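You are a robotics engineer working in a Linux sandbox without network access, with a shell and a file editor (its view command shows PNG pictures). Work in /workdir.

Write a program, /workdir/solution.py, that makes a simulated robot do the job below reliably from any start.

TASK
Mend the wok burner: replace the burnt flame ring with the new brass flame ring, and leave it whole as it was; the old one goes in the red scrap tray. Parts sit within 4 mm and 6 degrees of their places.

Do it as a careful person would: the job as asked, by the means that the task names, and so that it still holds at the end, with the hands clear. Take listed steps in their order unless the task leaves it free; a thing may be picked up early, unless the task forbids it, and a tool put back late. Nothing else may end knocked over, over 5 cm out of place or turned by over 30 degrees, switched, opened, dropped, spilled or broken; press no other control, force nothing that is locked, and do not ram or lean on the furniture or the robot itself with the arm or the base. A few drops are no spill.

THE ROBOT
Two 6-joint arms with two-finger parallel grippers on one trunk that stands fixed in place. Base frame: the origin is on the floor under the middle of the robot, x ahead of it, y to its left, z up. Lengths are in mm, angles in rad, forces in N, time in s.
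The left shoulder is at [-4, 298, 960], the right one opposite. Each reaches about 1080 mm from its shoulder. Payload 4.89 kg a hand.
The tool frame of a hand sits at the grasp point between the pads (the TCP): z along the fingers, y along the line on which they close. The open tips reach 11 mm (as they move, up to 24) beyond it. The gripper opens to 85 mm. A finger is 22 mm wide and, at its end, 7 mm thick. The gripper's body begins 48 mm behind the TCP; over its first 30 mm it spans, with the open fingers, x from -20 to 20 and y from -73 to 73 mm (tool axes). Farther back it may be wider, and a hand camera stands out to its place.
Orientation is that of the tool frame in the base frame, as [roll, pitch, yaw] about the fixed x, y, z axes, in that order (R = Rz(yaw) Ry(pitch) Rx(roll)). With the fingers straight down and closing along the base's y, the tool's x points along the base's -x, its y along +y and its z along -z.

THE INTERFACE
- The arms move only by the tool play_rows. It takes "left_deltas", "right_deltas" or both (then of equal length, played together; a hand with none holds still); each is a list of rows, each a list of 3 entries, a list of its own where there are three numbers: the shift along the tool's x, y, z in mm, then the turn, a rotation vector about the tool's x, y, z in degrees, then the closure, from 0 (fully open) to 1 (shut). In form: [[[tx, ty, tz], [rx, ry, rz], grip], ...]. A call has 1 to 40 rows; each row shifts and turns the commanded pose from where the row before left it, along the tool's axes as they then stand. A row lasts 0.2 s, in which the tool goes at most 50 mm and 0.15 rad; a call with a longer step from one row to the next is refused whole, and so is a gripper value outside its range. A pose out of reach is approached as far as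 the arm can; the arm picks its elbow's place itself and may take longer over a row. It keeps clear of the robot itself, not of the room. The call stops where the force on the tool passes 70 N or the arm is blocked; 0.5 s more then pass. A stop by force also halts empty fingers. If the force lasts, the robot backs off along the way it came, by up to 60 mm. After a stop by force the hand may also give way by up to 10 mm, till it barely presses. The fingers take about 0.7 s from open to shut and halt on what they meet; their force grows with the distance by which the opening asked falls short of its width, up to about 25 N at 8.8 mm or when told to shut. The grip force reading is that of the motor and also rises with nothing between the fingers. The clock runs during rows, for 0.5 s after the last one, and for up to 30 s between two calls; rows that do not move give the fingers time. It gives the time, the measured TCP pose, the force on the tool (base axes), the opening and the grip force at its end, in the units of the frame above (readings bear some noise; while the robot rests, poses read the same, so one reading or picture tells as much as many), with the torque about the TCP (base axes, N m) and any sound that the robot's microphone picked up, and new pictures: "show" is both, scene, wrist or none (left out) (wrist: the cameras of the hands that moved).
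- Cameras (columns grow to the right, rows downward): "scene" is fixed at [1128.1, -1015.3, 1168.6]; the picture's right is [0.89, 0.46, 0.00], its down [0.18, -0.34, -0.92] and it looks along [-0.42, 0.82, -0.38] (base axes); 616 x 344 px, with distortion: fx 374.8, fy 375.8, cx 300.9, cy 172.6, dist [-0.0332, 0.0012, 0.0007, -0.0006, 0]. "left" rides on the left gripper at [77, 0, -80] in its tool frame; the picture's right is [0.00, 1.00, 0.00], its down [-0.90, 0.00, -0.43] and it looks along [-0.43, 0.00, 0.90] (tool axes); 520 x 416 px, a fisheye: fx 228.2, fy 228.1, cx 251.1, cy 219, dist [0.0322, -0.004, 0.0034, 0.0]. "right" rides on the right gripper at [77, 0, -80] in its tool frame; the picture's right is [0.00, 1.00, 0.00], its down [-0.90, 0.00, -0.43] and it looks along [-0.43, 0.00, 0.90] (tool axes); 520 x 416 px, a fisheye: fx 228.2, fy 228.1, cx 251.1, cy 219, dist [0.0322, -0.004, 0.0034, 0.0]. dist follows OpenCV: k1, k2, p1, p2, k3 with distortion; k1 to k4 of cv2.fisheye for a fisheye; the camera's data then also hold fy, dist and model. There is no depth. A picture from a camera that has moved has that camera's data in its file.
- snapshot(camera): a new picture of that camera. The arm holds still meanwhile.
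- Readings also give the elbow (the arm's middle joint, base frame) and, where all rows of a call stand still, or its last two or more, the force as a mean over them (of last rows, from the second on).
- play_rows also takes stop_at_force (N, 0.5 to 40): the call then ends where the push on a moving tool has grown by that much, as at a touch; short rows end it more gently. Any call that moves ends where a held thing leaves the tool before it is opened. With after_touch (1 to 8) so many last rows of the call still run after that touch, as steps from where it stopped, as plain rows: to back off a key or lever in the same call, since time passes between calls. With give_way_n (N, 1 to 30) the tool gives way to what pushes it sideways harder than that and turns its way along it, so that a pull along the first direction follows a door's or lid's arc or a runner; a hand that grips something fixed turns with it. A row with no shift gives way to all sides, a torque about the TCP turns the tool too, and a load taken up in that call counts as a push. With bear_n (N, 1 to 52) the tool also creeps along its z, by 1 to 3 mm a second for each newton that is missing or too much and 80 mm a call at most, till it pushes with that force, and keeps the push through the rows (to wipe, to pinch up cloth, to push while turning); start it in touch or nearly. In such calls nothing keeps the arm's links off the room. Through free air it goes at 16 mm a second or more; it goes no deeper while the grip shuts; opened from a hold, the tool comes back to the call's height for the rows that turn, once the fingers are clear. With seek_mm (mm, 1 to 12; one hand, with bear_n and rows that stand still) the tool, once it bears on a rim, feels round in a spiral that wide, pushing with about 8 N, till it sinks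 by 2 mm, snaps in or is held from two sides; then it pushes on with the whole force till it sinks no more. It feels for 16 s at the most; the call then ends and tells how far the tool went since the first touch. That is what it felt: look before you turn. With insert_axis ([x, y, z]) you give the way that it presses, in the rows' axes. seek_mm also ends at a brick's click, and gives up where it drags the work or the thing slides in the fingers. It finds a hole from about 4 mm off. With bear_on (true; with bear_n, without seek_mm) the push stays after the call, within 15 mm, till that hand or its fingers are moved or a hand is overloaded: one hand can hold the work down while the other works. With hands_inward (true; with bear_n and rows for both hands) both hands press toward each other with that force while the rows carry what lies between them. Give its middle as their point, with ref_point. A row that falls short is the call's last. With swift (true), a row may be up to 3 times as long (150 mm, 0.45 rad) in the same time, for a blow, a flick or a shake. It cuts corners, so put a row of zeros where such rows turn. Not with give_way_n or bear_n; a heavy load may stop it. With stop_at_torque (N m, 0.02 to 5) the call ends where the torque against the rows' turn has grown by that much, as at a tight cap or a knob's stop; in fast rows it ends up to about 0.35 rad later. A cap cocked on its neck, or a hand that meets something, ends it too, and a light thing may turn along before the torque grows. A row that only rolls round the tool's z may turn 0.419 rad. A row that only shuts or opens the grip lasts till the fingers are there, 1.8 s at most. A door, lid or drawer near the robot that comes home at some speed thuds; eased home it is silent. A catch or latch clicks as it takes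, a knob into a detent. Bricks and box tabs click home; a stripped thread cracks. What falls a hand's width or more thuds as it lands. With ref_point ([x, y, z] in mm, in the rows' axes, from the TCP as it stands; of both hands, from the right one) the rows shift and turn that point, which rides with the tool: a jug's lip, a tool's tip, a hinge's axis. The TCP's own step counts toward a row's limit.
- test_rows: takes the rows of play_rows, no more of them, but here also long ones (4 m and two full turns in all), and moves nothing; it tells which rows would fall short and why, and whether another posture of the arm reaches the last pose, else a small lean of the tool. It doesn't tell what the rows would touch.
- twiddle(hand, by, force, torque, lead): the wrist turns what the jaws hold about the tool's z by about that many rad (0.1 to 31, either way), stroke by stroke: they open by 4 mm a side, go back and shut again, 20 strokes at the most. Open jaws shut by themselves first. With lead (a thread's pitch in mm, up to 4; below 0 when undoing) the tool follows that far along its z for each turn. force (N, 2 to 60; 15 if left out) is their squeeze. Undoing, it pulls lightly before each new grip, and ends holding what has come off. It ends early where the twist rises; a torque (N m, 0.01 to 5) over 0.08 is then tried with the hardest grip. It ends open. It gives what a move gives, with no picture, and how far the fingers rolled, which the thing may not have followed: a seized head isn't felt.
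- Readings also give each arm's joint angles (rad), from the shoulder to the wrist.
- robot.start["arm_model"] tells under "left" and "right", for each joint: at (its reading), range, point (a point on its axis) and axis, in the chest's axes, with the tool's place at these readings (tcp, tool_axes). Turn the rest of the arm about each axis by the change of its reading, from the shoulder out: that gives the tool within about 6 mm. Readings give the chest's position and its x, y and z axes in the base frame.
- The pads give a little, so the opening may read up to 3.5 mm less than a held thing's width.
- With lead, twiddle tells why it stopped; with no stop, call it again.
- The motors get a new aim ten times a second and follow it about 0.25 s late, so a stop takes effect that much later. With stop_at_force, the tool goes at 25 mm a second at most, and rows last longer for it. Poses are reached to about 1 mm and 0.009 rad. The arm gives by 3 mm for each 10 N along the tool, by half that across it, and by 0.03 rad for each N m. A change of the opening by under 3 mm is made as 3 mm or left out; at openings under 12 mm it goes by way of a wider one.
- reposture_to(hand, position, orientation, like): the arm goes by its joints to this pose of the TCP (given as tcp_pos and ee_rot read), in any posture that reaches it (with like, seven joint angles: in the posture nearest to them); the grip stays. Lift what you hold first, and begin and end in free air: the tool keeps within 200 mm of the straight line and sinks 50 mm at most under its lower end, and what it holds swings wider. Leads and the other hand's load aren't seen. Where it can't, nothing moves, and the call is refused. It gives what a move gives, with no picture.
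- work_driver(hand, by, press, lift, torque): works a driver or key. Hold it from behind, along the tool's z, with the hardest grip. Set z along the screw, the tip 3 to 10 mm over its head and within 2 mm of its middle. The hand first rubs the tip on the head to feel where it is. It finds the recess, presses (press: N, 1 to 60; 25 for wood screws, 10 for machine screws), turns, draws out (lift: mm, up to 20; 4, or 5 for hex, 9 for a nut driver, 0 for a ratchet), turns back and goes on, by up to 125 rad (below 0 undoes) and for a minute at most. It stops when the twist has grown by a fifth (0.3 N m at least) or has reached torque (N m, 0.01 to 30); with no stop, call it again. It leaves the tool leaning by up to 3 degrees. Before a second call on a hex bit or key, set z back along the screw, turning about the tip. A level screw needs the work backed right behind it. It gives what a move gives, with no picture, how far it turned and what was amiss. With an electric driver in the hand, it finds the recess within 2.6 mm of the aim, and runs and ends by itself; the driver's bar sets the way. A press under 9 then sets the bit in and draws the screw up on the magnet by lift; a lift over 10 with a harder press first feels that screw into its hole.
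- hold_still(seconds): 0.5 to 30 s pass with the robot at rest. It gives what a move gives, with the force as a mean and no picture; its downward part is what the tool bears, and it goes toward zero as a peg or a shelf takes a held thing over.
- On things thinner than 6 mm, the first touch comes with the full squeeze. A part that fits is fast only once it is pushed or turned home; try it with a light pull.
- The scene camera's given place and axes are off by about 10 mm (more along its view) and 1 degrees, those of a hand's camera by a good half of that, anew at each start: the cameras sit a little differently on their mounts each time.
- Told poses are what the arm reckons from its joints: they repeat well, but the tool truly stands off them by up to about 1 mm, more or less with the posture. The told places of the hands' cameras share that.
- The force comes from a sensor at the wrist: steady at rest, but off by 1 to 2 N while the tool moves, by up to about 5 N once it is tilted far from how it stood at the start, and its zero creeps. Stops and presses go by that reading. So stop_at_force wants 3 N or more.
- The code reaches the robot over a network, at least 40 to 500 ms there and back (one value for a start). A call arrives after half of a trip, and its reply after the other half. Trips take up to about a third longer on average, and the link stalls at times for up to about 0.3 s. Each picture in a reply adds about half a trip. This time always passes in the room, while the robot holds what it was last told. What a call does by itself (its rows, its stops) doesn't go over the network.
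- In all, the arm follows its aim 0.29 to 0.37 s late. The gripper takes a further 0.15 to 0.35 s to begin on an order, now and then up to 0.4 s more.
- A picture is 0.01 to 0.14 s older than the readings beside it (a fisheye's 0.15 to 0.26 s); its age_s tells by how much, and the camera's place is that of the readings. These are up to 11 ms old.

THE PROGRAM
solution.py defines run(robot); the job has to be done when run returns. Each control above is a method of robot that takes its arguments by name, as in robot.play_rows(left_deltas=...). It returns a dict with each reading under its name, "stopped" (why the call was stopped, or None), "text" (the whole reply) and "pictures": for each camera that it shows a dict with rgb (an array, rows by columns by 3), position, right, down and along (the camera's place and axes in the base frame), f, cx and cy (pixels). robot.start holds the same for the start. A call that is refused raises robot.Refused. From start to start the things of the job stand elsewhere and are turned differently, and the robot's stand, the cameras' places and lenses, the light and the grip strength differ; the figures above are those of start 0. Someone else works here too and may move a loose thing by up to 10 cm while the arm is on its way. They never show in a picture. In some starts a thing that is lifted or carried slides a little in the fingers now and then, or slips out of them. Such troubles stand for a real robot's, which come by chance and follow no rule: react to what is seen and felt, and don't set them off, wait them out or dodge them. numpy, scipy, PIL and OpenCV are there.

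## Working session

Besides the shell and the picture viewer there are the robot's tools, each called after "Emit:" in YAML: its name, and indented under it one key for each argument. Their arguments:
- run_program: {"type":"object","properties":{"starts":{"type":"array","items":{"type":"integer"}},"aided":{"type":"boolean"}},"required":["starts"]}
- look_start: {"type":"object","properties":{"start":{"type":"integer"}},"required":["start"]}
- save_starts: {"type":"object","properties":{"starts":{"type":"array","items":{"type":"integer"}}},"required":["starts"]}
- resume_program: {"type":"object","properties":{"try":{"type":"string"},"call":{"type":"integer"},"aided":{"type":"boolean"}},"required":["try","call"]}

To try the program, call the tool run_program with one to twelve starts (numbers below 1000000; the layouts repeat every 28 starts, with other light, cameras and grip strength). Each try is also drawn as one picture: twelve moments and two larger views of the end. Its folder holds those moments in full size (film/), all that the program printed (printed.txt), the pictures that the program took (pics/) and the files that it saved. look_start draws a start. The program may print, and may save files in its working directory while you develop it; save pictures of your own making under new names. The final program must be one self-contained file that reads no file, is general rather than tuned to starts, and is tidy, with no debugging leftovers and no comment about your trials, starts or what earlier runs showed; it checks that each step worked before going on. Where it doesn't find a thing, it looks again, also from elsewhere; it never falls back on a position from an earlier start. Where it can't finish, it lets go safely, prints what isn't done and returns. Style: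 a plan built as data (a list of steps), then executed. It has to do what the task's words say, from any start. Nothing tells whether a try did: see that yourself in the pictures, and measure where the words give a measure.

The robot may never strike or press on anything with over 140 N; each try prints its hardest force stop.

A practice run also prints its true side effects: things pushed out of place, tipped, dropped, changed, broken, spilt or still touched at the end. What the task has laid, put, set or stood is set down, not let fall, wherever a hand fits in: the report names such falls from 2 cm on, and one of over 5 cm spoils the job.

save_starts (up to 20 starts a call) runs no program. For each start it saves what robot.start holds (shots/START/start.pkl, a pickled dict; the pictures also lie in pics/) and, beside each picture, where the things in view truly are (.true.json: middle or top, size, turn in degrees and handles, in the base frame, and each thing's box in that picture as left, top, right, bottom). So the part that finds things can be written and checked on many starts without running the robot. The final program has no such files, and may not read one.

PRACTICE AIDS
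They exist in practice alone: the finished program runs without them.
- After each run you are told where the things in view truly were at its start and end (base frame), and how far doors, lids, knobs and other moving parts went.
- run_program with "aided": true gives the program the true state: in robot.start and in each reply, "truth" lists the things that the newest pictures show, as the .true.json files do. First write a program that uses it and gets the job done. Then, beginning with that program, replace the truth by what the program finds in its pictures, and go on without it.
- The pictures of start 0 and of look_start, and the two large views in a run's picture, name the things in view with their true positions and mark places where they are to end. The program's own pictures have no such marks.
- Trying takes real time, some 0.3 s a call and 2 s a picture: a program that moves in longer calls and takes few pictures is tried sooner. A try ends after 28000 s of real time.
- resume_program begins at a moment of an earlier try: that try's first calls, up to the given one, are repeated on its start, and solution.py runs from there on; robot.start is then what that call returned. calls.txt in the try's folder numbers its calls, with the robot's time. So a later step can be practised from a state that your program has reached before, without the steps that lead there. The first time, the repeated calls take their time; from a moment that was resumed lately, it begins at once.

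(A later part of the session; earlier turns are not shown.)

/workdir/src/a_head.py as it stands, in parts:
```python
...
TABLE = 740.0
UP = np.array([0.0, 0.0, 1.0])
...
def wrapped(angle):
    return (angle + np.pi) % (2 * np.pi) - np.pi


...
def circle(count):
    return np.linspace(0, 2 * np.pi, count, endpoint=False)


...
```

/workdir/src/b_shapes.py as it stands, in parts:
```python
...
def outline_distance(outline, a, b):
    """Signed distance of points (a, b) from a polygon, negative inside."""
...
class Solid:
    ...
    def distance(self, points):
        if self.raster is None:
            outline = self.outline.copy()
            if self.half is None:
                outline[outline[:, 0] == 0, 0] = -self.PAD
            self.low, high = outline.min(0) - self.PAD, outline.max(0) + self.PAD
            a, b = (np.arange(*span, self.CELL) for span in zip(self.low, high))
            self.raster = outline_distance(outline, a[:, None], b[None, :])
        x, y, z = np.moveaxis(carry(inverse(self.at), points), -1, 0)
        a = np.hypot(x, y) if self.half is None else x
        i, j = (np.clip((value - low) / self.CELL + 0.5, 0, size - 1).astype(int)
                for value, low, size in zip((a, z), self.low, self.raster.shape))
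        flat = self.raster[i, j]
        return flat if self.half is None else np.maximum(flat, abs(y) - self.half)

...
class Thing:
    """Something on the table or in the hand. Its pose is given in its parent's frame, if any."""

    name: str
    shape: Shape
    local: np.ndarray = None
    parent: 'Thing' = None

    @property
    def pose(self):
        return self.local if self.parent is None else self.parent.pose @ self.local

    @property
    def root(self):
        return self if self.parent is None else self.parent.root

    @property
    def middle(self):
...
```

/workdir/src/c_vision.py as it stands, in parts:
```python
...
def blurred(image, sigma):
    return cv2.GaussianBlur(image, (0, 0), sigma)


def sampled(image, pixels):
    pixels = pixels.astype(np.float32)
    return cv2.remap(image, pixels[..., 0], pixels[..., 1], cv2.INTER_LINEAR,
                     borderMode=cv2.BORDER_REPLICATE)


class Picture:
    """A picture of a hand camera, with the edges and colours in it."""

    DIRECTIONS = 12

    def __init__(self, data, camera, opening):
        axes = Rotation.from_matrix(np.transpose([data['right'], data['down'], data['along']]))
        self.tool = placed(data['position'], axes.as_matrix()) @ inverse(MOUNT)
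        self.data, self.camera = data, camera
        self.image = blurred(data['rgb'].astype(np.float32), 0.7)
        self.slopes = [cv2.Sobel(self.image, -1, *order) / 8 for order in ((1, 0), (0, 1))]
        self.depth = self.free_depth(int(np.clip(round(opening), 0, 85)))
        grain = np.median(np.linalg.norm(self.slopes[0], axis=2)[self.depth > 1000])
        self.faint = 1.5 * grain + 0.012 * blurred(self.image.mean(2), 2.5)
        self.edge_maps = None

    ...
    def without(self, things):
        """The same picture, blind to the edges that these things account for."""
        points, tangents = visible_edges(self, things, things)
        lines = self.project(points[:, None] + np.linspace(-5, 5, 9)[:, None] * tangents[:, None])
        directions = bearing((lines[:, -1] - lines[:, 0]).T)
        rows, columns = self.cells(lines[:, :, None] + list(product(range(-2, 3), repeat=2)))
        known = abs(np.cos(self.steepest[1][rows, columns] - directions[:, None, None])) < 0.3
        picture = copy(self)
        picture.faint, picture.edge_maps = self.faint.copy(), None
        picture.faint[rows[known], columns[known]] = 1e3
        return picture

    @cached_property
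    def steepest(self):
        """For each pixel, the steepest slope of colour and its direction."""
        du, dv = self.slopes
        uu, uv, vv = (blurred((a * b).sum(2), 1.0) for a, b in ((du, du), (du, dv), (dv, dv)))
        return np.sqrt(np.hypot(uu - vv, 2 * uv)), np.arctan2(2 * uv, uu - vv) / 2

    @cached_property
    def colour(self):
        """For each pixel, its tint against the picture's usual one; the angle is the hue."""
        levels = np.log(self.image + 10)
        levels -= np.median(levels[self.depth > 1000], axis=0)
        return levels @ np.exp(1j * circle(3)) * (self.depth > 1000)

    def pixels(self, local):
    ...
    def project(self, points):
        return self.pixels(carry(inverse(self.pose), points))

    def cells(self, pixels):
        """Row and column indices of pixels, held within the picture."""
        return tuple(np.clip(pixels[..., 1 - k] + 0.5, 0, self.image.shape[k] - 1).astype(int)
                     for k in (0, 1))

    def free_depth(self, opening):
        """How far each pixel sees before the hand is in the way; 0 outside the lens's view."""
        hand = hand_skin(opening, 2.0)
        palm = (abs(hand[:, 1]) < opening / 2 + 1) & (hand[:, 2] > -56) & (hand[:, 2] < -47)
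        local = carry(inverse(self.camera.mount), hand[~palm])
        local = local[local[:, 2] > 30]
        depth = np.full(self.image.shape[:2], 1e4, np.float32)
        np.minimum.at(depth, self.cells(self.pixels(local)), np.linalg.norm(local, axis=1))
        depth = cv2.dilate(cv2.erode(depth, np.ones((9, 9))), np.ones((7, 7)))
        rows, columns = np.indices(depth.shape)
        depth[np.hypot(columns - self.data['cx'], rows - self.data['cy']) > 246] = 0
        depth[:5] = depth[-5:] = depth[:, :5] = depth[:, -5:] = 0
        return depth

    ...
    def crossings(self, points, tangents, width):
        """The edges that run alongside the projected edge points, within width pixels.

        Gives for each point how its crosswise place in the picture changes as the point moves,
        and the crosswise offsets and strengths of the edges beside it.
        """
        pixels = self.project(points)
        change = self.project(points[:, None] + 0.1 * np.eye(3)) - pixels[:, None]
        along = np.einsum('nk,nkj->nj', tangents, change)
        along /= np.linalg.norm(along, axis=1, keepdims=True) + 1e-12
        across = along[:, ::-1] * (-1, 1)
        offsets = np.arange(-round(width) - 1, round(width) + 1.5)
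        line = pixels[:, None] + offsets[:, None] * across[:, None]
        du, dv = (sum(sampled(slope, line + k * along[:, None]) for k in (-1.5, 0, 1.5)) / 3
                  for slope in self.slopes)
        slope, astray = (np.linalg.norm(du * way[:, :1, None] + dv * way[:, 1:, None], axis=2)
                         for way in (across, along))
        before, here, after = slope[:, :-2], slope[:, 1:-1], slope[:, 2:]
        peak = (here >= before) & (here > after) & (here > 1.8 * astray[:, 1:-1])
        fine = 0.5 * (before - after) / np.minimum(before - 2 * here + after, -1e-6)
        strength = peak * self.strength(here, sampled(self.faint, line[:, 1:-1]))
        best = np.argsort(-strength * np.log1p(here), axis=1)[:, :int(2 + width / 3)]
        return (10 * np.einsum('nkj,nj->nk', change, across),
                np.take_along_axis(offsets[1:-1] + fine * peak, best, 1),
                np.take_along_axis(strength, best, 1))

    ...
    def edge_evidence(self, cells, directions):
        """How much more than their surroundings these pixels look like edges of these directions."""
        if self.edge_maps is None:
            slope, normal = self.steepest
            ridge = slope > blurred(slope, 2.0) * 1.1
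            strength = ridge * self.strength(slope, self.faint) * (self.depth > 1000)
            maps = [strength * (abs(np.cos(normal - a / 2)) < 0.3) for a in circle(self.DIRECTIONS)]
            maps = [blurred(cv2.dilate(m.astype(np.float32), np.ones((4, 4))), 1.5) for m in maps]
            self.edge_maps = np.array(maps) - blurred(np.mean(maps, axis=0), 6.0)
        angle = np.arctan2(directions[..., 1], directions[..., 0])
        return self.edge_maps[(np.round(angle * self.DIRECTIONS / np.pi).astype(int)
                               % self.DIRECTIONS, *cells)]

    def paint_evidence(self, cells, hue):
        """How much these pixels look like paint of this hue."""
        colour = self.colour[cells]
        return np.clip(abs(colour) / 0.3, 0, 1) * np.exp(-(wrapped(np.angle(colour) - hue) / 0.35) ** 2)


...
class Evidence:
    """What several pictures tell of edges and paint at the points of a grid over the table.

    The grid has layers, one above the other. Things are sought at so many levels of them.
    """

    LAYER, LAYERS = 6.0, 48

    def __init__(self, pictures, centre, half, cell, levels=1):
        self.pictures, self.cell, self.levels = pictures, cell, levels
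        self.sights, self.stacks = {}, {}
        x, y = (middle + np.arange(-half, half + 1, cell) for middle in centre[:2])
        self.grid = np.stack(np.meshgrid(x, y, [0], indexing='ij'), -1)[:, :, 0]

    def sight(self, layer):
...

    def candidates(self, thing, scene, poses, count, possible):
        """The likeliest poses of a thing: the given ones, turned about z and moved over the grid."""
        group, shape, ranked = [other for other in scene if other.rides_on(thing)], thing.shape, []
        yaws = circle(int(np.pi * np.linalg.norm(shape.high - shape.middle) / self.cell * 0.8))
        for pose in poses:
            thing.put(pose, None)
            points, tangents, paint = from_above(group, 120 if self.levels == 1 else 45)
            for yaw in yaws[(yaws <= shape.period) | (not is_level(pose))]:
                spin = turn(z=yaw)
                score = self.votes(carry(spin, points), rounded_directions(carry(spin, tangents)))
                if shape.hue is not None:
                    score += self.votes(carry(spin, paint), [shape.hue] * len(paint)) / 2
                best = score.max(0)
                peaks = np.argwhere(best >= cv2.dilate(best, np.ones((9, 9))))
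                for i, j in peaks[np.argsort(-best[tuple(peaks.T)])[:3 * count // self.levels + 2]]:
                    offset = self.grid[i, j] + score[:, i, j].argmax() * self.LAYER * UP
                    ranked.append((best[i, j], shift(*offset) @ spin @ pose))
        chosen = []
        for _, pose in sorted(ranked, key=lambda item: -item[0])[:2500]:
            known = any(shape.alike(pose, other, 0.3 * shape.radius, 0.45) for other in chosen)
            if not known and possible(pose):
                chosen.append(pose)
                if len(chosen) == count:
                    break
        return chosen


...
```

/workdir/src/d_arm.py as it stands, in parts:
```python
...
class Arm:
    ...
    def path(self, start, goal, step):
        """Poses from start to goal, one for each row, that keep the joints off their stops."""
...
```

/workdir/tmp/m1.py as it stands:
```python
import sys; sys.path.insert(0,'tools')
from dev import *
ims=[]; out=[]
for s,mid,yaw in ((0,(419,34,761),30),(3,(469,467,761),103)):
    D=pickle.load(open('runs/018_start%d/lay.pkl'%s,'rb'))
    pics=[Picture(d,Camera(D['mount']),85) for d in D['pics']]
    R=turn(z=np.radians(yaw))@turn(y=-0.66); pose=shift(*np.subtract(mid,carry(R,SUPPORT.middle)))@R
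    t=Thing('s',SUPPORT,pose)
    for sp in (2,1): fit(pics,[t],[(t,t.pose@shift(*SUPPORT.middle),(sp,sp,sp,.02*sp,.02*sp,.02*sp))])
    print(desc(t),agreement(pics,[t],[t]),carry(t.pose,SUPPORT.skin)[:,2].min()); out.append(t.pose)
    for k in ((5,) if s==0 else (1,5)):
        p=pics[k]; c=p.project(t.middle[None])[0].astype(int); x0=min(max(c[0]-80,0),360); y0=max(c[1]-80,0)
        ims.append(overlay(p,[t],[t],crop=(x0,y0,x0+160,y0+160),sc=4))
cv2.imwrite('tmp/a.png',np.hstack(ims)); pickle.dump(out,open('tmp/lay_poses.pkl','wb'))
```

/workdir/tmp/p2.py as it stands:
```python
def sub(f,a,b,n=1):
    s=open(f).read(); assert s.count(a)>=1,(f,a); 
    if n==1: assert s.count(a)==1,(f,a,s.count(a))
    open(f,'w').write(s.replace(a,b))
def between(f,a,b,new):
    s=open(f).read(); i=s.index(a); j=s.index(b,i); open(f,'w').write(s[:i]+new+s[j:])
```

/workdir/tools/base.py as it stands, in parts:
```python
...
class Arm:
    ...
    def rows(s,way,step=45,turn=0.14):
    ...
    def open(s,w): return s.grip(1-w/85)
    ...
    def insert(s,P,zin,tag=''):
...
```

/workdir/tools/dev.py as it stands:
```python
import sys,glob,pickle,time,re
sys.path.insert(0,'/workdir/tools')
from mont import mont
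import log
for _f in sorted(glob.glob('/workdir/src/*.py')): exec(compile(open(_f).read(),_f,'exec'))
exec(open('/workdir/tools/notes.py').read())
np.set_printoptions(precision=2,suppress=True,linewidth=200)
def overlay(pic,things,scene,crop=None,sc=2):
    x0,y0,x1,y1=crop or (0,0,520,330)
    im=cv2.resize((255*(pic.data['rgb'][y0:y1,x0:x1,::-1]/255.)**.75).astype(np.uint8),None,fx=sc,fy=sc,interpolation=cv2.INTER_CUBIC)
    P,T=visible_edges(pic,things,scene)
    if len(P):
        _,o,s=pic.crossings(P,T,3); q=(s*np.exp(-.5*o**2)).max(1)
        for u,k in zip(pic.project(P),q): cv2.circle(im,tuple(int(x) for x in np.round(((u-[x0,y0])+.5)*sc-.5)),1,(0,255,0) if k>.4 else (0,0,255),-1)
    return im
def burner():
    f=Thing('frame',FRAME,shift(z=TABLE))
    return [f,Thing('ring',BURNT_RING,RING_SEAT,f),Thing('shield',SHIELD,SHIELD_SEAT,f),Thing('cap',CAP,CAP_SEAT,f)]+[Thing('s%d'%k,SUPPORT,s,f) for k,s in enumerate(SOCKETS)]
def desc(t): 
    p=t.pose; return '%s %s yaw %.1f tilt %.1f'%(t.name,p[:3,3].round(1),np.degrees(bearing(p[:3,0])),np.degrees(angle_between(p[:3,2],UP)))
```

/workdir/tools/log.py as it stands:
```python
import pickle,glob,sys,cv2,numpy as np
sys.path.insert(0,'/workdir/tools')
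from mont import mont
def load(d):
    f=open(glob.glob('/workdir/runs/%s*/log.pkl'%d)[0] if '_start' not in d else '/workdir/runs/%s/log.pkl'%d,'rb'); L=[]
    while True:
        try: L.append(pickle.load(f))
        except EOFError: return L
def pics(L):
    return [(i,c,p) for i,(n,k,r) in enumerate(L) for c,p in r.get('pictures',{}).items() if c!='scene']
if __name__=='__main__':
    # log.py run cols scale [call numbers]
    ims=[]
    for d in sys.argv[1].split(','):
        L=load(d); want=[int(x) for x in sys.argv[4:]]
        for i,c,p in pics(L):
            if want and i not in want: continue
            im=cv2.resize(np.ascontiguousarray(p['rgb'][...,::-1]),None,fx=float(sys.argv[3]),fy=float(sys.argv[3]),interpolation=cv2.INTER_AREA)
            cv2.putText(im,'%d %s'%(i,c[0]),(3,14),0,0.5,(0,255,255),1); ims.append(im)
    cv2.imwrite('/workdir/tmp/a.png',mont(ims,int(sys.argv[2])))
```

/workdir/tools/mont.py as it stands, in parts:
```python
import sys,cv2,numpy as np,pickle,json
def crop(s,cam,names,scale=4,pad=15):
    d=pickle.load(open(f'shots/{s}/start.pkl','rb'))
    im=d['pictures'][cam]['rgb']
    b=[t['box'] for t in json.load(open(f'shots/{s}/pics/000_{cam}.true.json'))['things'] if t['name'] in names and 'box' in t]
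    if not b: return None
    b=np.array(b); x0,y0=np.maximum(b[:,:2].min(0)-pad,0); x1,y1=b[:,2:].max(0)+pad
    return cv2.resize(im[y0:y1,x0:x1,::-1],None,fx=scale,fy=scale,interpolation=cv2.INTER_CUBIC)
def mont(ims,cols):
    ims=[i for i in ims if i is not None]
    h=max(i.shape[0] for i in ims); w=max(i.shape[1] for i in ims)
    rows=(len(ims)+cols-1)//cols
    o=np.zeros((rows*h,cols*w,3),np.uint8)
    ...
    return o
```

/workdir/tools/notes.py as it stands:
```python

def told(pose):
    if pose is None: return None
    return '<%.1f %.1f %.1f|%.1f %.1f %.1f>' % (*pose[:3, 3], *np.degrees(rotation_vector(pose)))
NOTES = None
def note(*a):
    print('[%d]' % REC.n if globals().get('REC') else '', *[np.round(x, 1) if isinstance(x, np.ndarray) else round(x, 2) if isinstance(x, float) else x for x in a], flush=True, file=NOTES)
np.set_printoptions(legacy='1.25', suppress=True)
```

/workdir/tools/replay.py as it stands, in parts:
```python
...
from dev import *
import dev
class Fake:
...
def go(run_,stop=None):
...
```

```bash
cd /workdir; ls runs/020_start21 runs/020_start0; cat runs/020_start21/printed.txt runs/020_start0/printed.txt; tail -3 runs/020_start21/notes.txt; cat > tmp/r2.py <<'E'
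import sys,resource; sys.path.insert(0,'/workdir/tools')
from replay import *
import dev
dev.note=lambda *a: print(a[:2],resource.getrusage(0).ru_maxrss//1024)
go('019_start2',17)
E
python tmp/r2.py 2>&1 | tail -22; for s in 20 22 24 25 26 27; do echo "#### $s"; grep -E "INJECT|LOST|MISHAP|STOP|FAIL|seek|found|==|route" runs/020_start$s/notes.txt | cut -c1-170; done
```

```text
runs/020_start0:
calls.txt
film
film.png
log.pkl
notes.txt
pics
printed.txt
solution.py

runs/020_start21:
calls.txt
film
film.png
log.pkl
notes.txt
pics
printed.txt
solution.py
[9] search scrap tray [0.59, 0.47, 0.35, 0.34] <970.3 -524.6 739.3|-0.2 -0.1 118.5>
[9] mount <5.1 -2.5 -2.9|0.1 -0.3 -0.3> ['<758.5 -378.0 740.2|0.0 -0.0 166.8>', '<629.1 -134.2 740.0|0.0 -0.0 45.0>', '<533.0 -259.7 739.8|-0.0 -0.0 0.0>', '<970.3 -524.5 739.9|-0.1 -0.0 118.6>']
[9] mount <-0.8 -5.0 3.2|0.5 0.5 0.6> ['<758.6 -378.0 740.1|0.0 0.0 166.8>', '<629.0 -134.2 739.8|-0.0 -0.0 45.0>', '<533.0 -259.7 740.2|0.0 0.0 0.0>', '<970.3 -524.5 739.9|-0.0 -0.0 118.6>']
('mount', '<9.4 -1.0 1.0|0.2 0.4 0.2>') 606
('track', 'burner frame') 606
('==', Step(part=Thing(name='pan support 1', shape=<dev.Shape object at 0x7f1467045810>, local=array([[  1.,   0.,   0., 104.],
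       [  0.,   1.,   0.,   0.],
       [  0.,   0.,   1.,  85.],
       [  0.,   0.,   0.,   1.]]), parent=Thing(name='burner frame', shape=<dev.Shape object at 0x7f14675638c0>, local=array([[   0.57,   -0.82,   -0.  ,  863.16],
       [   0.82,    0.57,   -0.  , -222.22],
       [   0.  ,   -0.  ,    1.  ,  739.87],
       [   0.  ,    0.  ,    0.  ,    1.  ]]), parent=None)), place=Place(name='in the slotted block', on=Thing(name='slotted block', shape=<dev.Shape object at 0x7f146704c6b0>, local=array([[  0.71,  -0.71,   0.  , 699.7 ],
       [  0.71,   0.71,  -0.  ,   8.  ],
       [  0.  ,   0.  ,   1.  , 740.19],
       [  0.  ,   0.  ,   0.  ,   1.  ]]), parent=None), poses=[array([[ 1.,  0.,  0.,  0.],
       [ 0.,  1.,  0.,  0.],
       [ 0.,  0.,  1., 27.],
       [ 0.,  0.,  0.,  1.]]), array([[-1., -0.,  0.,  0.],
       [ 0., -1.,  0.,  0.],
       [ 0.,  0.,  1., 27.],
       [ 0.,  0.,  0.,  1.]])], depth=20, any_yaw=False))) 606
('route', 'in the slotted block') 606
('track', 'burner frame') 606
('confirm', 'pan support 1') 606
('take', 'pan support 1') 606
#### 20
[15] == put the pan support 1 in the slotted block
[15] route in the slotted block [3.1 0. ] <0.0 0.0 27.0|0.0 0.0 0.0>
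[23] INJECT drop pan support 1 [ 686.7 -172.9  928.6]
[26] LOST pan support 1 0.0 [ 688.7 -171.3  895.9]
[26] MISHAP the pan support 1 slipped from the fingers
[35] seek pan support 1 0.42 table <718.9 -219.9 761.5|26.5 -29.4 34.6>
[35]    found [ 700.4 -236.2  762.1] 39 truth [([701.0, -235.0, 762.0], 39), ([686.0, -331.0, 840.0], 0)]
[43] seek pan support 1 0.45 table <718.9 -219.6 761.8|27.0 -29.2 34.7>
[43]    found [ 700.5 -235.9  762.4] 39 truth [([701.0, -235.0, 762.0], 39), ([686.0, -331.0, 840.0], 0)]
[51] seek pan support 1 0.44 table <719.0 -219.6 761.9|26.5 -29.3 34.4>
[51]    found [ 700.4 -235.8  762.5] 39 truth [([701.0, -235.0, 762.0], 39), ([686.0, -331.0, 840.0], 0)]
[59] seek pan support 1 0.47 table <718.9 -219.7 761.9|26.9 -29.1 34.7>
[59]    found [ 700.5 -236.   762.5] 39 truth [([701.0, -235.0, 762.0], 39), ([686.0, -331.0, 840.0], 0)]
[59] FAIL no grasp takes the pan support 1 in the slotted block
#### 22
[15] == put the pan support 1 in the slotted block
[15] route in the slotted block [3.1 0. ] <0.0 0.0 27.0|0.0 0.0 0.0>
[37] == put the pan support 2 in the slotted block
[37] route in the slotted block [3.1 0. ] <0.0 -65.0 27.0|0.0 0.0 0.0>
[61] == put the pan support 3 in the slotted block
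[61] route in the slotted block [ 3.1 -0.5] <0.0 65.0 27.0|0.0 0.0 0.0>
[87] == put the burner cap aside
[87] route aside [0] <651.9 480.1 749.0|0.0 0.0 0.0>
[95] INJECT drop burner cap [704.3 440.7 905.4]
[98] LOST burner cap 0.0 [704.4 441.1 882.9]
[98] MISHAP the burner cap slipped from the fingers
[107] seek burner cap 0.41 table <779.5 366.7 829.5|11.2 29.9 -54.4>
[107]    found [780.8 365.2 833. ] 31 truth [([780.0, 366.0, 832.0], 34)]
[115] seek burner cap 0.42 table <779.2 367.5 829.1|12.6 31.9 -54.3>
[115]    found [780.6 365.9 832.5] 33 truth [([780.0, 366.0, 832.0], 34)]
[123] seek burner cap 0.34 table <779.3 367.1 829.4|15.0 28.6 -38.1>
[123]    found [780.7 365.6 832.8] 32 truth [([780.0, 366.0, 832.0], 34)]
[131] seek burner cap 0.31 table <619.7 587.0 834.5|-52.9 41.4 87.6>
[131]    found [619.  590.4 836.5] 60 truth []
[139] seek burner cap 0.43 table <779.2 366.9 829.7|13.4 31.9 -54.4>
[139]    found [780.5 365.2 833. ] 33 truth [([780.0, 366.0, 832.0], 34)]
[147] seek burner cap 0.42 table <779.2 367.4 829.2|12.6 32.1 -54.2>
[147]    found [780.6 365.8 832.6] 33 truth [([780.0, 366.0, 832.0], 34)]
[155] seek burner cap 0.0 table <704.4 441.1 882.9|-0.3 -0.1 88.7>
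[155]    found [704.4 441.1 886.9] 0 truth []
[161] seek burner cap 0.35 None <903.5 782.9 765.5|-7.9 -89.8 -7.9>
[161]    found [899.5 783.6 765.5] 90 truth []
[169] seek burner cap 0.35 table <940.7 403.6 769.3|-138.3 19.3 91.7>
[169]    found [937.2 404.9 767.8] 112 truth []
[175] seek burner cap 0.36 table <584.6 817.3 753.5|3.6 13.9 -37.6>
[175]    found [585.4 816.8 757.4] 14 truth []
[175] seek burner cap 0.61 table <585.6 816.8 764.3|-172.0 14.2 43.3>
[175]    found [583.8 817.1 760.8] 152 truth []
[175] FAIL no grasp takes the burner cap aside
#### 24
[15] == put the pan support 1 in the slotted block
[15] route in the slotted block [3.1 0. ] <0.0 0.0 27.0|0.0 0.0 0.0>
[37] == put the pan support 2 in the slotted block
[37] route in the slotted block [3.1 0. ] <0.0 -65.0 27.0|0.0 0.0 0.0>
[47] INJECT drop pan support 2 [ 682.3 -194.4  914.6]
[50] LOST pan support 2 0.0 [ 686.3 -190.4  881.7]
[50] MISHAP the pan support 2 slipped from the fingers
[59] seek pan support 2 0.56 None <644.2 -307.3 745.8|61.6 -80.2 -80.2>
[59]    found [ 634.7 -284.6  745.8] 90 truth [([616.0, -148.0, 782.0], 0), ([635.0, -283.0, 746.0], 90)]
[69] seek pan support 2 0.57 None <644.4 -307.2 745.8|61.4 -80.3 -80.3>
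[69]    found [ 634.9 -284.5  745.8] 90 truth [([635.0, -283.0, 746.0], 90)]
[69] route in the slotted block [-1.6  1.   0.8  4. ] <0.0 65.0 27.0|0.0 0.0 0.0>
[108] MISHAP the pan support 2 is not where it should be
[117] seek pan support 2 0.62 table <596.4 -103.5 772.8|-82.6 -41.9 42.2>
[117]    found [ 572.8 -110.3  772.9] 90 truth [([616.0, -148.0, 782.0], 0), ([573.0, -109.0, 773.0], 90)]
[125] seek pan support 2 0.67 table <596.2 -103.3 772.6|-81.3 -42.9 41.4>
[125]    found [ 572.6 -110.2  772.3] 89 truth [([616.0, -148.0, 782.0], 0), ([573.0, -109.0, 773.0], 90)]
[125] route in the slotted block [-1.6 -1.   0.8  4. ] <0.0 65.0 27.0|0.0 0.0 0.0>
[147] route in the slotted block [3.1 0. ] <0.0 -65.0 27.0|0.0 0.0 0.0>
[172] == put the pan support 3 in the slotted block
[172] route in the slotted block [3.1 0. ] <0.0 65.0 27.0|0.0 0.0 0.0>
[182] 566.7 STOP ['stopped in row 6 (right hand): the held thing left the tool; the commanded pose is now the measured one']
[183] LOST pan support 3 0.0 [ 755.8 -444.2  901.5]
[183] MISHAP the pan support 3 slipped from the fingers
[192] seek pan support 3 0.0 table <755.8 -444.2 901.5|-0.4 0.3 -102.7>
[192]    found [ 760.2 -425.2  916.6] 0 truth [([770.0, -449.0, 835.0], 47)]
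[200] seek pan support 3 0.33 table <654.6 -555.5 760.5|13.3 16.6 133.0>
[200]    found [ 671.8 -567.5  773.5] 17 truth [([770.0, -449.0, 835.0], 47)]
[208] seek pan support 3 0.31 table <973.0 -227.2 827.1|-33.1 -134.9 62.5>
[208]    found [ 979.8 -246.7  813.8] 125 truth [([770.0, -449.0, 835.0], 47)]
[216] seek pan support 3 0.0 table <755.8 -444.2 901.5|-0.4 0.3 -102.7>
[216]    found [ 760.2 -425.2  916.6] 0 truth [([770.0, -449.0, 835.0], 47)]
[224] seek pan support 3 0.0 table <755.8 -444.2 901.5|-0.4 0.3 -102.7>
[224]    found [ 760.2 -425.2  916.6] 0 truth [([616.0, -148.0, 782.0], 0), ([662.0, -195.0, 782.0], 0)]
[232] seek pan support 3 0.0 table <755.8 -444.2 901.5|-0.4 0.3 -102.7>
[232]    found [ 760.2 -425.2  916.6] 0 truth []
[240] seek pan support 3 0.35 table <856.2 -131.5 761.8|61.7 2.6 -103.5>
[240]    found [ 848.7 -124.5  784.2] 53 truth [([616.0, -148.0, 782.0], 0), ([662.0, -195.0, 782.0], 0)]
[246] seek pan support 3 0.35 None <1161.0 -111.9 760.5|-22.5 -31.9 -67.8>
[246]    found [1152.7  -88.7  761. ] 37 truth []
[254] seek pan support 3 0.0 table <755.8 -444.2 901.5|-0.4 0.3 -102.7>
[254]    found [ 760.2 -425.2  916.6] 0 truth []
[260] seek pan support 3 0.31 table <1279.8 -222.9 785.5|-8.8 16.0 -144.8>
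[260]    found [1298.3 -214.3  799.2] 14 truth []
[268] seek pan support 3 0.0 table <755.8 -444.2 901.5|-0.4 0.3 -102.7>
[268]    found [ 760.2 -425.2  916.6] 0 truth [([616.0, -148.0, 782.0], 0)]
[276] seek pan support 3 0.32 table <1318.7 -665.9 760.9|18.8 -54.7 -126.1>
[276]    found [1325.5 -644.3  770.5] 46 truth []
[284] seek pan support 3 0.0 table <755.8 -444.2 901.5|-0.4 0.3 -102.7>
[284]    found [ 760.2 -425.2  916.6] 0 truth []
[292] seek pan support 3 0.0 table <755.8 -444.2 901.5|-0.4 0.3 -102.7>
[292]    found [ 760.2 -425.2  916.6] 0 truth [([616.0, -148.0, 782.0], 0)]
[300] seek pan support 3 0.4 table <819.2 254.3 761.1|40.7 12.2 -34.4>
[300]    found [803.2 252.9 779.7] 42 truth []
[300] seek pan support 3 0.61 table <819.4 255.0 761.6|42.0 12.2 -35.2>
[300]    found [803.4 253.4 780.2] 43 truth []
[300] FAIL no grasp takes the pan support 3 in the slotted block
#### 25
[15] == put the pan support 1 in the slotted block
[15] route in the slotted block [3.1 0. ] <0.0 0.0 27.0|0.0 0.0 0.0>
[23] INJECT drop pan support 1 [ 781.2 -245.4  924.9]
[26] LOST pan support 1 0.0 [ 785.2 -242.4  892. ]
[26] MISHAP the pan support 1 slipped from the fingers
[35] seek pan support 1 0.39 None <862.1 -139.6 782.9|62.4 -149.1 10.8>
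[35]    found [ 871.5 -130.1  762.1] 160 truth [([842.0, -303.0, 840.0], 0), ([697.0, -319.0, 840.0], 0), ([783.0, -437.0, 840.0], 0)]
[43] seek pan support 1 0.26 None <914.4 -189.1 753.7|-95.8 42.9 100.9>
[43]    found [ 905.  -178.6  773.9] 87 truth []
[51] seek pan support 1 0.44 table <857.7 -292.8 824.9|-0.9 0.2 35.4>
[51]    found [ 841.8 -303.8  840.2] 1 truth [([842.0, -303.0, 840.0], 0), ([697.0, -319.0, 840.0], 0), ([783.0, -437.0, 840.0], 0)]
[59] seek pan support 1 0.47 table <857.3 -291.9 825.0|0.7 0.4 35.9>
[59]    found [ 841.7 -303.5  840.1] 1 truth [([842.0, -303.0, 840.0], 0)]
[59] route in the slotted block [3.1 0. ] <0.0 0.0 27.0|0.0 0.0 0.0>
[81] == put the pan support 2 in the slotted block
[81] route in the slotted block [3.1 0. ] <0.0 -65.0 27.0|0.0 0.0 0.0>
[91] INJECT drop pan support 2 [ 682.6 -281.1  915.1]
[94] LOST pan support 2 0.0 [ 679.7 -277.5  881.7]
[94] MISHAP the pan support 2 slipped from the fingers
[103] seek pan support 2 0.43 table <712.5 -307.4 847.2|123.4 69.1 53.6>
[103]    found [ 716.7 -325.7  831.2] 130 truth [([616.0, -147.0, 782.0], 0), ([717.0, -326.0, 832.0], 130), ([783.0, -437.0, 840.0], 0)]
[111] seek pan support 2 0.56 table <712.4 -307.6 847.7|123.5 69.0 53.6>
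[111]    found [ 716.6 -325.9  831.7] 130 truth [([717.0, -326.0, 832.0], 130)]
[111] FAIL no grasp takes the pan support 2 in the slotted block
#### 26
[15] == put the pan support 1 in the slotted block
[15] route in the slotted block [3.1 0. ] <0.0 0.0 27.0|0.0 0.0 0.0>
[23] INJECT drop pan support 1 [706.8  -6.4 914.6]
[26] LOST pan support 1 0.0 [710.2  -3.  882. ]
[26] MISHAP the pan support 1 slipped from the fingers
[35] seek pan support 1 0.0 table <710.2 -3.0 882.0|-0.1 0.1 44.9>
[35]    found [696.5 -16.7 897.1] 0 truth [([750.0, -231.0, 840.0], 0)]
[43] seek pan support 1 0.0 table <710.2 -3.0 882.0|-0.1 0.1 44.9>
[43]    found [696.5 -16.7 897.1] 0 truth []
[51] seek pan support 1 0.68 None <594.3 -220.7 746.1|51.1 92.0 92.0>
[51]    found [ 617.4 -229.2  746.1] 90 truth [([617.0, -229.0, 746.0], 90), ([750.0, -231.0, 840.0], 0)]
[61] seek pan support 1 0.69 None <594.0 -220.8 745.9|50.9 92.2 92.3>
[61]    found [ 617.2 -229.2  745.9] 90 truth [([617.0, -229.0, 746.0], 90)]
[61] route on the table [-1.6  1.   1.6  4. ] <505.5 152.9 745.9|90.0 0.0 0.0>
[80] route in the slotted block [-1.6  1.   0.8  4. ] <0.0 0.0 27.0|0.0 0.0 0.0>
[102] == put the pan support 2 in the slotted block
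[102] route in the slotted block [3.1 0. ] <0.0 -65.0 27.0|0.0 0.0 0.0>
[112] INJECT drop pan support 2 [750.  -62.1 913.9]
[115] LOST pan support 2 0.0 [753.5 -57.6 881.7]
[115] MISHAP the pan support 2 slipped from the fingers
[124] seek pan support 2 0.63 None <741.1 -130.5 760.9|4.2 -36.5 12.6>
[124]    found [ 717.1 -136.1  761.4] 37 truth [([685.0, -6.0, 782.0], 0), ([717.0, -136.0, 761.0], 37)]
[132] seek pan support 2 0.62 None <741.1 -130.2 761.4|4.2 -36.5 12.9>
[132]    found [ 717.1 -135.9  761.9] 37 truth [([717.0, -136.0, 761.0], 37)]
[132] route in the slotted block [0. 0.] <0.0 -65.0 27.0|0.0 0.0 0.0>
[157] == put the pan support 3 in the slotted block
[157] route in the slotted block [3.1 0. ] <0.0 65.0 27.0|0.0 0.0 0.0>
[167] INJECT drop pan support 3 [ 801.2 -197.1  934.6]
[170] LOST pan support 3 0.0 [ 797.  -199.2  901.3]
[170] MISHAP the pan support 3 slipped from the fingers
[179] seek pan support 3 0.58 table <862.8 -229.5 841.2|-112.8 75.8 -52.5>
[179]    found [ 869.7 -209.8  828.1] 126 truth [([731.0, -52.0, 782.0], 0), ([869.0, -210.0, 828.0], 126)]
[187] seek pan support 3 0.58 table <862.9 -229.4 841.0|-112.9 75.6 -52.5>
[187]    found [ 869.8 -209.7  827.9] 126 truth [([869.0, -210.0, 828.0], 126)]
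[187] FAIL no grasp takes the pan support 3 in the slotted block
#### 27
[15] == put the pan support 1 in the slotted block
[15] route in the slotted block [3.1 0. ] <0.0 0.0 27.0|0.0 0.0 0.0>
[37] == put the pan support 2 in the slotted block
[37] route in the slotted block [3.1 0. ] <0.0 -65.0 27.0|0.0 0.0 0.0>
[47] INJECT drop pan support 2 [ 695.1 -275.1  925.3]
[50] LOST pan support 2 0.0 [ 693.4 -271.   891.6]
[50] MISHAP the pan support 2 slipped from the fingers
[59] seek pan support 2 0.31 table <852.8 -167.0 759.5|47.2 76.6 -13.2>
[59]    found [ 859.3 -182.6  777.4] 90 truth [([615.0, -149.0, 782.0], 0), ([551.0, -193.0, 757.0], 120), ([824.0, -438.0, 840.0], 0)]
[67] seek pan support 2 0.61 table <530.2 -185.3 767.5|76.5 116.4 76.9>
[67]    found [ 550.4 -194.1  756.5] 119 truth [([615.0, -149.0, 782.0], 0), ([551.0, -193.0, 757.0], 120)]
[75] seek pan support 2 0.62 table <530.4 -185.1 766.8|76.0 116.7 76.8>
[75]    found [ 550.7 -193.9  756. ] 119 truth [([615.0, -149.0, 782.0], 0), ([551.0, -193.0, 757.0], 120)]
[75] FAIL no grasp takes the pan support 2 in the slotted block
```

View /workdir/tmp/a.png

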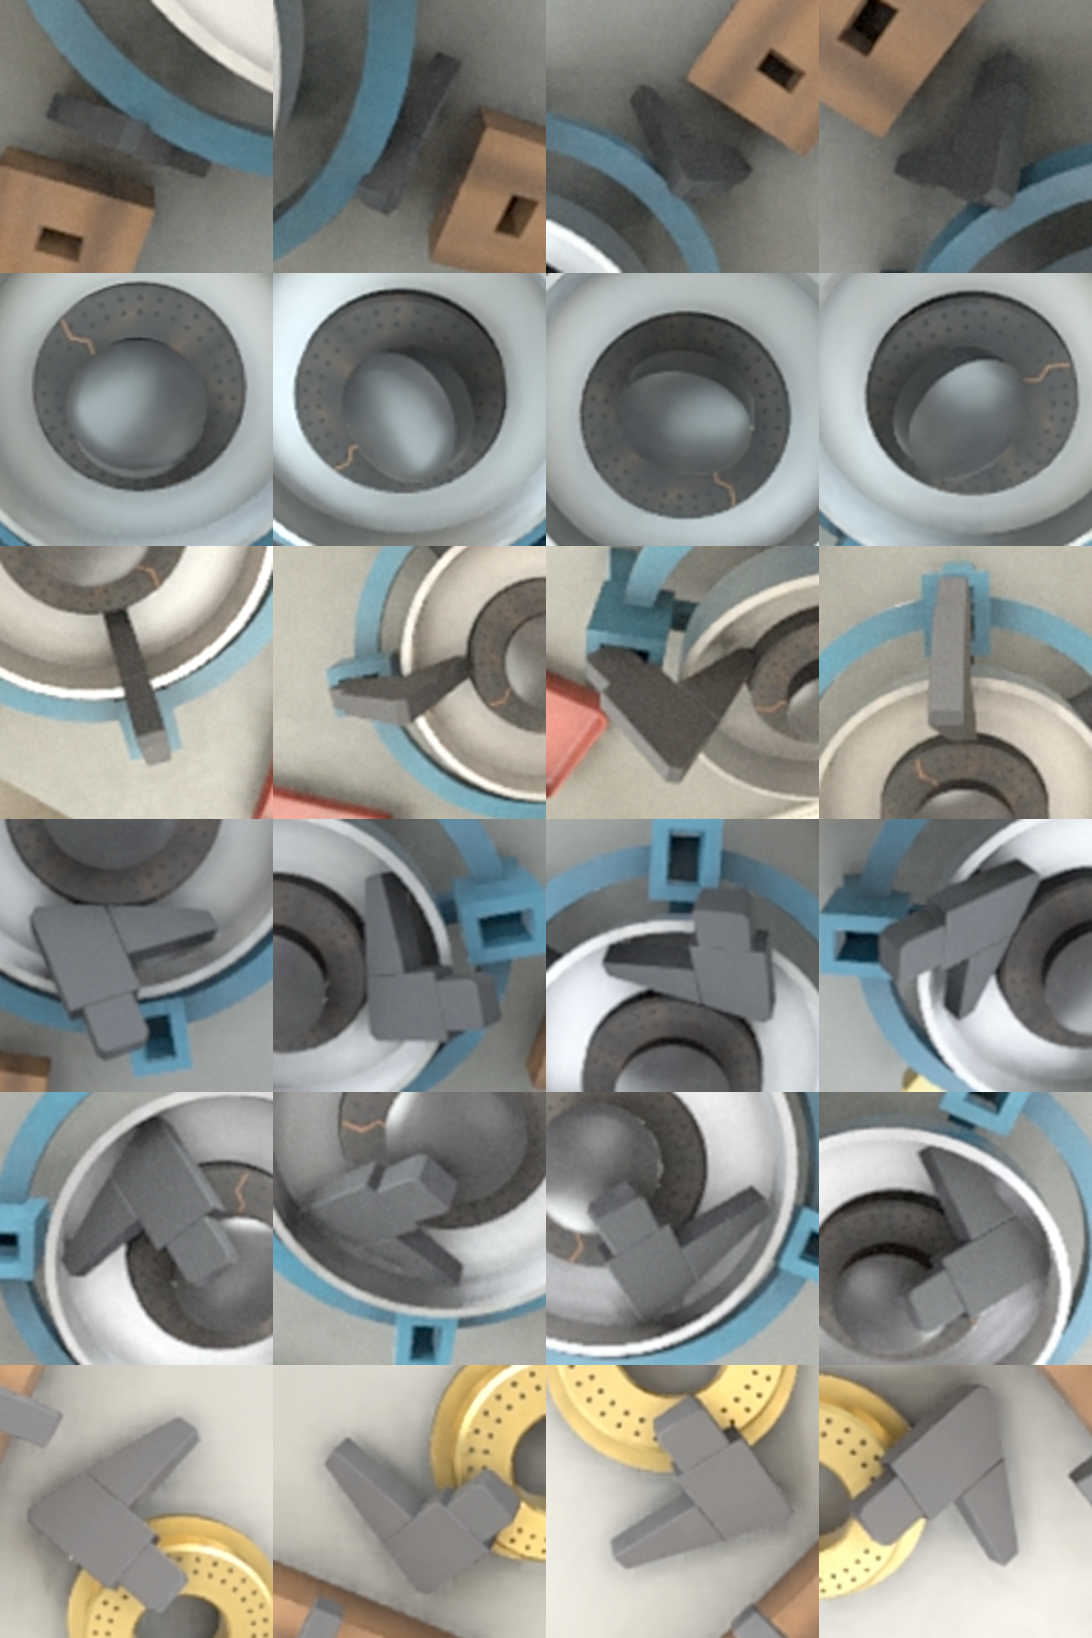

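```bash
cd /workdir && python - <<'E'
exec(open('/workdir/tmp/p2.py').read())
f='src/c_vision.py'
between(f,"        self.image = blurred(data","    @property\n    def pose",'''        self.size = data['rgb'].shape[:2]
        self.depth = self.free_depth(int(np.clip(round(opening), 0, 85)))
        image = blurred(data['rgb'].astype(np.float32), 0.7)
        self.slopes = [np.int16(cv2.Sobel(image, -1, *order).round()) for order in ((1, 0), (0, 1))]
        grain = np.median(np.linalg.norm(self.slopes[0], axis=2)[self.depth > 1000])
        self.faint = np.float32(1.5 * grain + 0.096 * blurred(image.mean(2), 2.5))
        self.edge_maps = None

''')
sub(f,"abs(np.cos(self.steepest[1][rows, columns]","abs(np.cos(self.steepest()[1][rows, columns]")
sub(f,"picture.faint[rows[known], columns[known]] = 1e3","picture.faint[rows[known], columns[known]] = 1e4")
sub(f,'''    @cached_property
    def steepest(self):
        """For each pixel, the steepest slope of colour and its direction."""
        du, dv = self.slopes
''','''    def steepest(self):
        """For each pixel, the steepest slope of colour and its direction."""
        du, dv = np.float32(self.slopes)
''')
sub(f,'''        levels = np.log(self.image + 10)
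        levels -= np.median(levels[self.depth > 1000], axis=0)
        return levels @ np.exp(1j * circle(3)) * (self.depth > 1000)
''','''        levels = np.log(blurred(self.data['rgb'].astype(np.float32), 0.7) + 10)
        levels -= np.median(levels[self.depth > 1000], axis=0)
        return np.complex64(levels @ np.exp(1j * circle(3)) * (self.depth > 1000))
''')
sub(f,"self.image.shape[k] - 1).astype(int)","self.size[k] - 1).astype(np.int16)")
sub(f,"self.image.shape[:2]","self.size")
sub(f,"slope, normal = self.steepest\n","slope, normal = self.steepest()\n")
sub(f,"self.edge_maps = np.array(maps) - blurred(np.mean(maps, axis=0), 6.0)","self.edge_maps = np.int8(self.VOTE * (maps - blurred(np.mean(maps, axis=0), 6.0)))")
sub(f,"    DIRECTIONS = 12\n","    DIRECTIONS, VOTE = 12, 16\n")
sub(f,"        return np.clip(abs(colour) / 0.3, 0, 1) * np.exp(-(wrapped(np.angle(colour) - hue) / 0.35) ** 2)",
"        likeness = np.exp(-(wrapped(np.angle(colour) - hue) / 0.35) ** 2)\n        return np.int8(self.VOTE * np.clip(abs(colour) / 0.3, 0, 1) * likeness)")
sub(f,"np.log1p(here)","np.log1p(here / 8)")
sub(f,'''    return cv2.remap(image, pixels[..., 0], pixels[..., 1], cv2.INTER_LINEAR,
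                     borderMode=cv2.BORDER_REPLICATE)''','''    return np.float32(cv2.remap(image, pixels[..., 0], pixels[..., 1], cv2.INTER_LINEAR,
                                borderMode=cv2.BORDER_REPLICATE))''')
between(f,"    LAYER, LAYERS = 6.0, 48","    def candidates(",'''    LAYER = 6.0

    def __init__(self, pictures, centre, half, cell, levels=1):
        self.pictures, self.cell, self.levels = pictures, cell, levels
        self.cells, self.changes, self.stacks = {}, {}, {}
        x, y = (middle + np.arange(-half, half + 1, cell) for middle in centre[:2])
        self.grid = np.stack(np.meshgrid(x, y, [0], indexing='ij'), -1)[:, :, 0]

    def pixels(self, picture, layer):
        return picture.project(self.grid + (TABLE + layer * self.LAYER) * UP)

    def plane(self, picture, layer, sought):
        """One picture's evidence in a layer, for an edge's direction (a tuple) or for a hue."""
        if (picture, layer) not in self.cells:
            self.cells[picture, layer] = picture.cells(self.pixels(picture, layer))
        cells, storey = self.cells[picture, layer], layer // 12 * 12 + 4
        if not isinstance(sought, tuple):
            return picture.paint_evidence(cells, sought)
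        if (picture, storey) not in self.changes:
            here, above = (self.pixels(picture, storey + k) for k in (0, self.cell / self.LAYER))
            self.changes[picture, storey] = np.float32([*np.gradient(here, axis=(0, 1)), above - here])
        return picture.edge_evidence(cells, np.tensordot(np.float32(sought), self.changes[picture, storey], 1))

    def stack(self, first, sought):
        """The evidence of all pictures at each level, from the first layer up."""
        base = first - first % self.levels
        if (base, sought) not in self.stacks:
            self.stacks[base, sought] = np.int16([
                np.sum([self.plane(picture, layer, sought) for picture in self.pictures], axis=0)
                for layer in range(base, base + 2 * self.levels - 1)])
        return self.stacks[base, sought][first - base:first - base + self.levels]

    def votes(self, points, sought):
        """For each shift over the grid, the mean evidence for what is sought at these points."""
        size = len(self.grid)
        total = np.zeros((self.levels, size, size), np.int16)
        cells = np.round((points - TABLE * UP) / (self.cell, self.cell, self.LAYER)).astype(int)
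        for (i, j, first), kind in zip(cells.tolist(), sought):
            if max(abs(i), abs(j)) < size:
                total[:, max(-i, 0):size - i, max(-j, 0):size - j] += (
                    self.stack(first, kind)[:, max(i, 0):size + i, max(j, 0):size + j])
        return total / np.float32(len(points))

''')
sub('src/b_shapes.py',"self.raster = outline_distance(outline, a[:, None], b[None, :])","self.raster = np.float32(outline_distance(outline, a[:, None], b[None, :]))")
E
time python tmp/m1.py; python tmp/r2.py >/dev/null; sed -i '/dev.note=/d' tmp/r2.py; python tmp/r2.py; head -14 runs/019_start2/notes.txt
```

```text
import (92, 103)
log (95, 103)
('search', 'burner frame') (196, 196)
('mount', '<9.6 -0.4 0.9|0.3 0.5 0.2>') (169, 196)
('mount', '<1.4 2.3 -1.7|-0.2 -0.1 -0.2>') (169, 196)
('search', 'slotted block') (183, 200)
('search', 'brass flame ring') (183, 200)
('search', 'scrap tray') (183, 200)
('mount', '<10.0 -1.0 1.2|0.2 0.4 0.2>') (183, 200)
('mount', '<3.3 -0.2 -0.6|-0.5 -0.4 -0.3>') (183, 200)
('search', 'leaflet') (201, 201)
('search', 'table') (170, 201)
('mount', '<9.4 -1.0 1.0|0.2 0.5 0.2>') (189, 201)
('track', 'burner frame') (189, 201)
('==', Step(part=Thing(name='pan support 1', shape (167, 201)
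('route', 'in the slotted block') (167, 201)
('track', 'burner frame') (167, 201)
('confirm', 'pan support 1') (167, 201)
('take', 'pan support 1') (167, 201)
[4] search burner frame [0.48, 0.44, 0.46, 0.3] <870.8 -233.4 736.3|-0.3 0.0 175.0>
[9] mount <9.6 -0.4 0.9|0.3 0.5 0.2> ['<863.0 -222.1 740.0|-0.0 -0.0 175.4>']
[9] mount <1.4 2.3 -1.7|-0.2 -0.1 -0.2> ['<863.0 -222.1 740.0|-0.0 -0.0 175.4>']
[9] search slotted block [0.9, 0.24, 0.2, 0.32] <699.3 8.2 740.4|0.0 0.0 44.9>
[9] search brass flame ring [0.82, 0.18, 0.26, 0.08] <616.3 -132.5 740.5|0.0 0.0 0.0>
[9] search scrap tray [0.72, 0.44, 0.2, 0.24] <1040.9 -443.5 738.8|-0.2 -0.1 154.1>
[9] mount <10.0 -1.0 1.2|0.2 0.4 0.2> ['<863.1 -222.0 740.0|-0.0 -0.0 175.5>', '<699.8 8.2 740.1|0.0 -0.0 45.0>', '<616.5 -132.4 740.0|-0.0 0.0 -0.0>', '<1040.3 -443.6 740.0|-0.1 -0.0 154.2>']
[9] mount <3.3 -0.2 -0.6|-0.5 -0.4 -0.3> ['<863.1 -222.0 740.1|-0.0 -0.0 175.5>', '<699.7 8.2 739.8|-0.0 0.0 45.0>', '<616.6 -132.4 740.1|0.0 0.0 -0.0>', '<1040.3 -443.6 739.9|-0.0 0.0 154.2>']
[9] search leaflet [0.76, 0.65, 0.61, 0.59] <1090.7 7.3 740.9|-0.2 -0.0 39.0>
[9] search table [0.32, 0.43, 0.74, 0.14] <947.9 -139.8 739.2|-0.1 -0.2 135.0>
[15] mount <9.4 -1.0 1.0|0.2 0.5 0.2> ['<863.1 -222.3 739.9|-0.0 -0.0 175.6>', '<699.7 8.0 740.2|0.0 -0.0 44.9>', '<616.5 -132.6 739.9|0.0 0.0 -0.0>', '<1040.6 -444.0 739.9|-0.1 -0.0 154.1>']
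[15] track burner frame 0.8 <0.0 0.0 -0.1|-0.0 -0.0 0.0>
[15] == put the pan support 1 in the slotted block
[15] route in the slotted block [ 3.1 -0.2] <0.0 0.0 27.0|0.0 0.0 0.0>
[17] track burner frame 0.86 <-0.1 0.2 0.2|0.0 0.0 -0.1>
[17] confirm pan support 1 0.7 <0.0 0.2 0.8|0.7 -0.1 -0.0>
[17] take pan support 1 [ 3.1 -0.2] -2.17
[4] search burner frame [0.43, 0.44, 0.48, 0.3] <871.0 -233.2 736.1|-0.3 0.0 175.0>
[9] mount <9.6 -0.4 0.9|0.3 0.5 0.2> ['<863.0 -222.1 740.0|-0.0 -0.0 175.5>']
[9] mount <1.4 2.1 -1.7|-0.2 -0.1 -0.2> ['<863.0 -222.1 740.0|-0.0 -0.0 175.5>']
[9] search slotted block [0.9, 0.5, 0.24, 0.11] <699.3 8.2 740.5|0.0 0.0 44.9>
[9] search brass flame ring [0.82, 0.36, 0.3, 0.18] <616.3 -132.5 740.5|0.0 0.0 0.0>
[9] search scrap tray [0.72, 0.44, 0.28, 0.26] <1040.7 -443.5 738.9|-0.2 -0.1 154.1>
[9] mount <10.0 -1.0 1.2|0.2 0.4 0.2> ['<863.1 -222.0 740.0|-0.0 -0.0 175.5>', '<699.8 8.2 740.1|0.0 -0.0 45.0>', '<616.5 -132.4 740.0|-0.0 0.0 0.0>', '<1040.2 -443.5 740.0|-0.1 -0.0 154.2>']
[9] mount <3.3 -0.2 -0.6|-0.5 -0.3 -0.3> ['<863.1 -222.0 740.1|-0.0 -0.0 175.5>', '<699.7 8.2 739.8|-0.0 0.0 45.0>', '<616.6 -132.4 740.1|0.0 0.0 0.0>', '<1040.2 -443.5 739.9|-0.0 0.0 154.2>']
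[9] search leaflet [0.76, 0.64, 0.46, 0.48] <1090.6 7.3 740.9|-0.2 -0.0 39.1>
[9] search table [0.32, 0.41, 0.74, 0.34] <947.8 -139.7 739.1|-0.1 -0.2 135.0>
[15] mount <9.4 -1.0 1.0|0.2 0.4 0.2> ['<863.2 -222.3 739.9|-0.0 -0.0 175.6>', '<699.7 8.0 740.2|0.0 -0.0 44.9>', '<616.5 -132.6 739.9|0.0 0.0 0.0>', '<1040.6 -444.1 739.9|-0.1 -0.0 154.1>']
[15] track burner frame 0.8 <0.1 0.0 -0.1|-0.0 -0.0 0.0>
[15] == put the pan support 1 in the slotted block
[17] track burner frame 0.86 <-0.1 0.2 0.2|0.0 0.0 -0.1>
real	0m11.786s
user	0m13.192s
sys	0m0.168s
```

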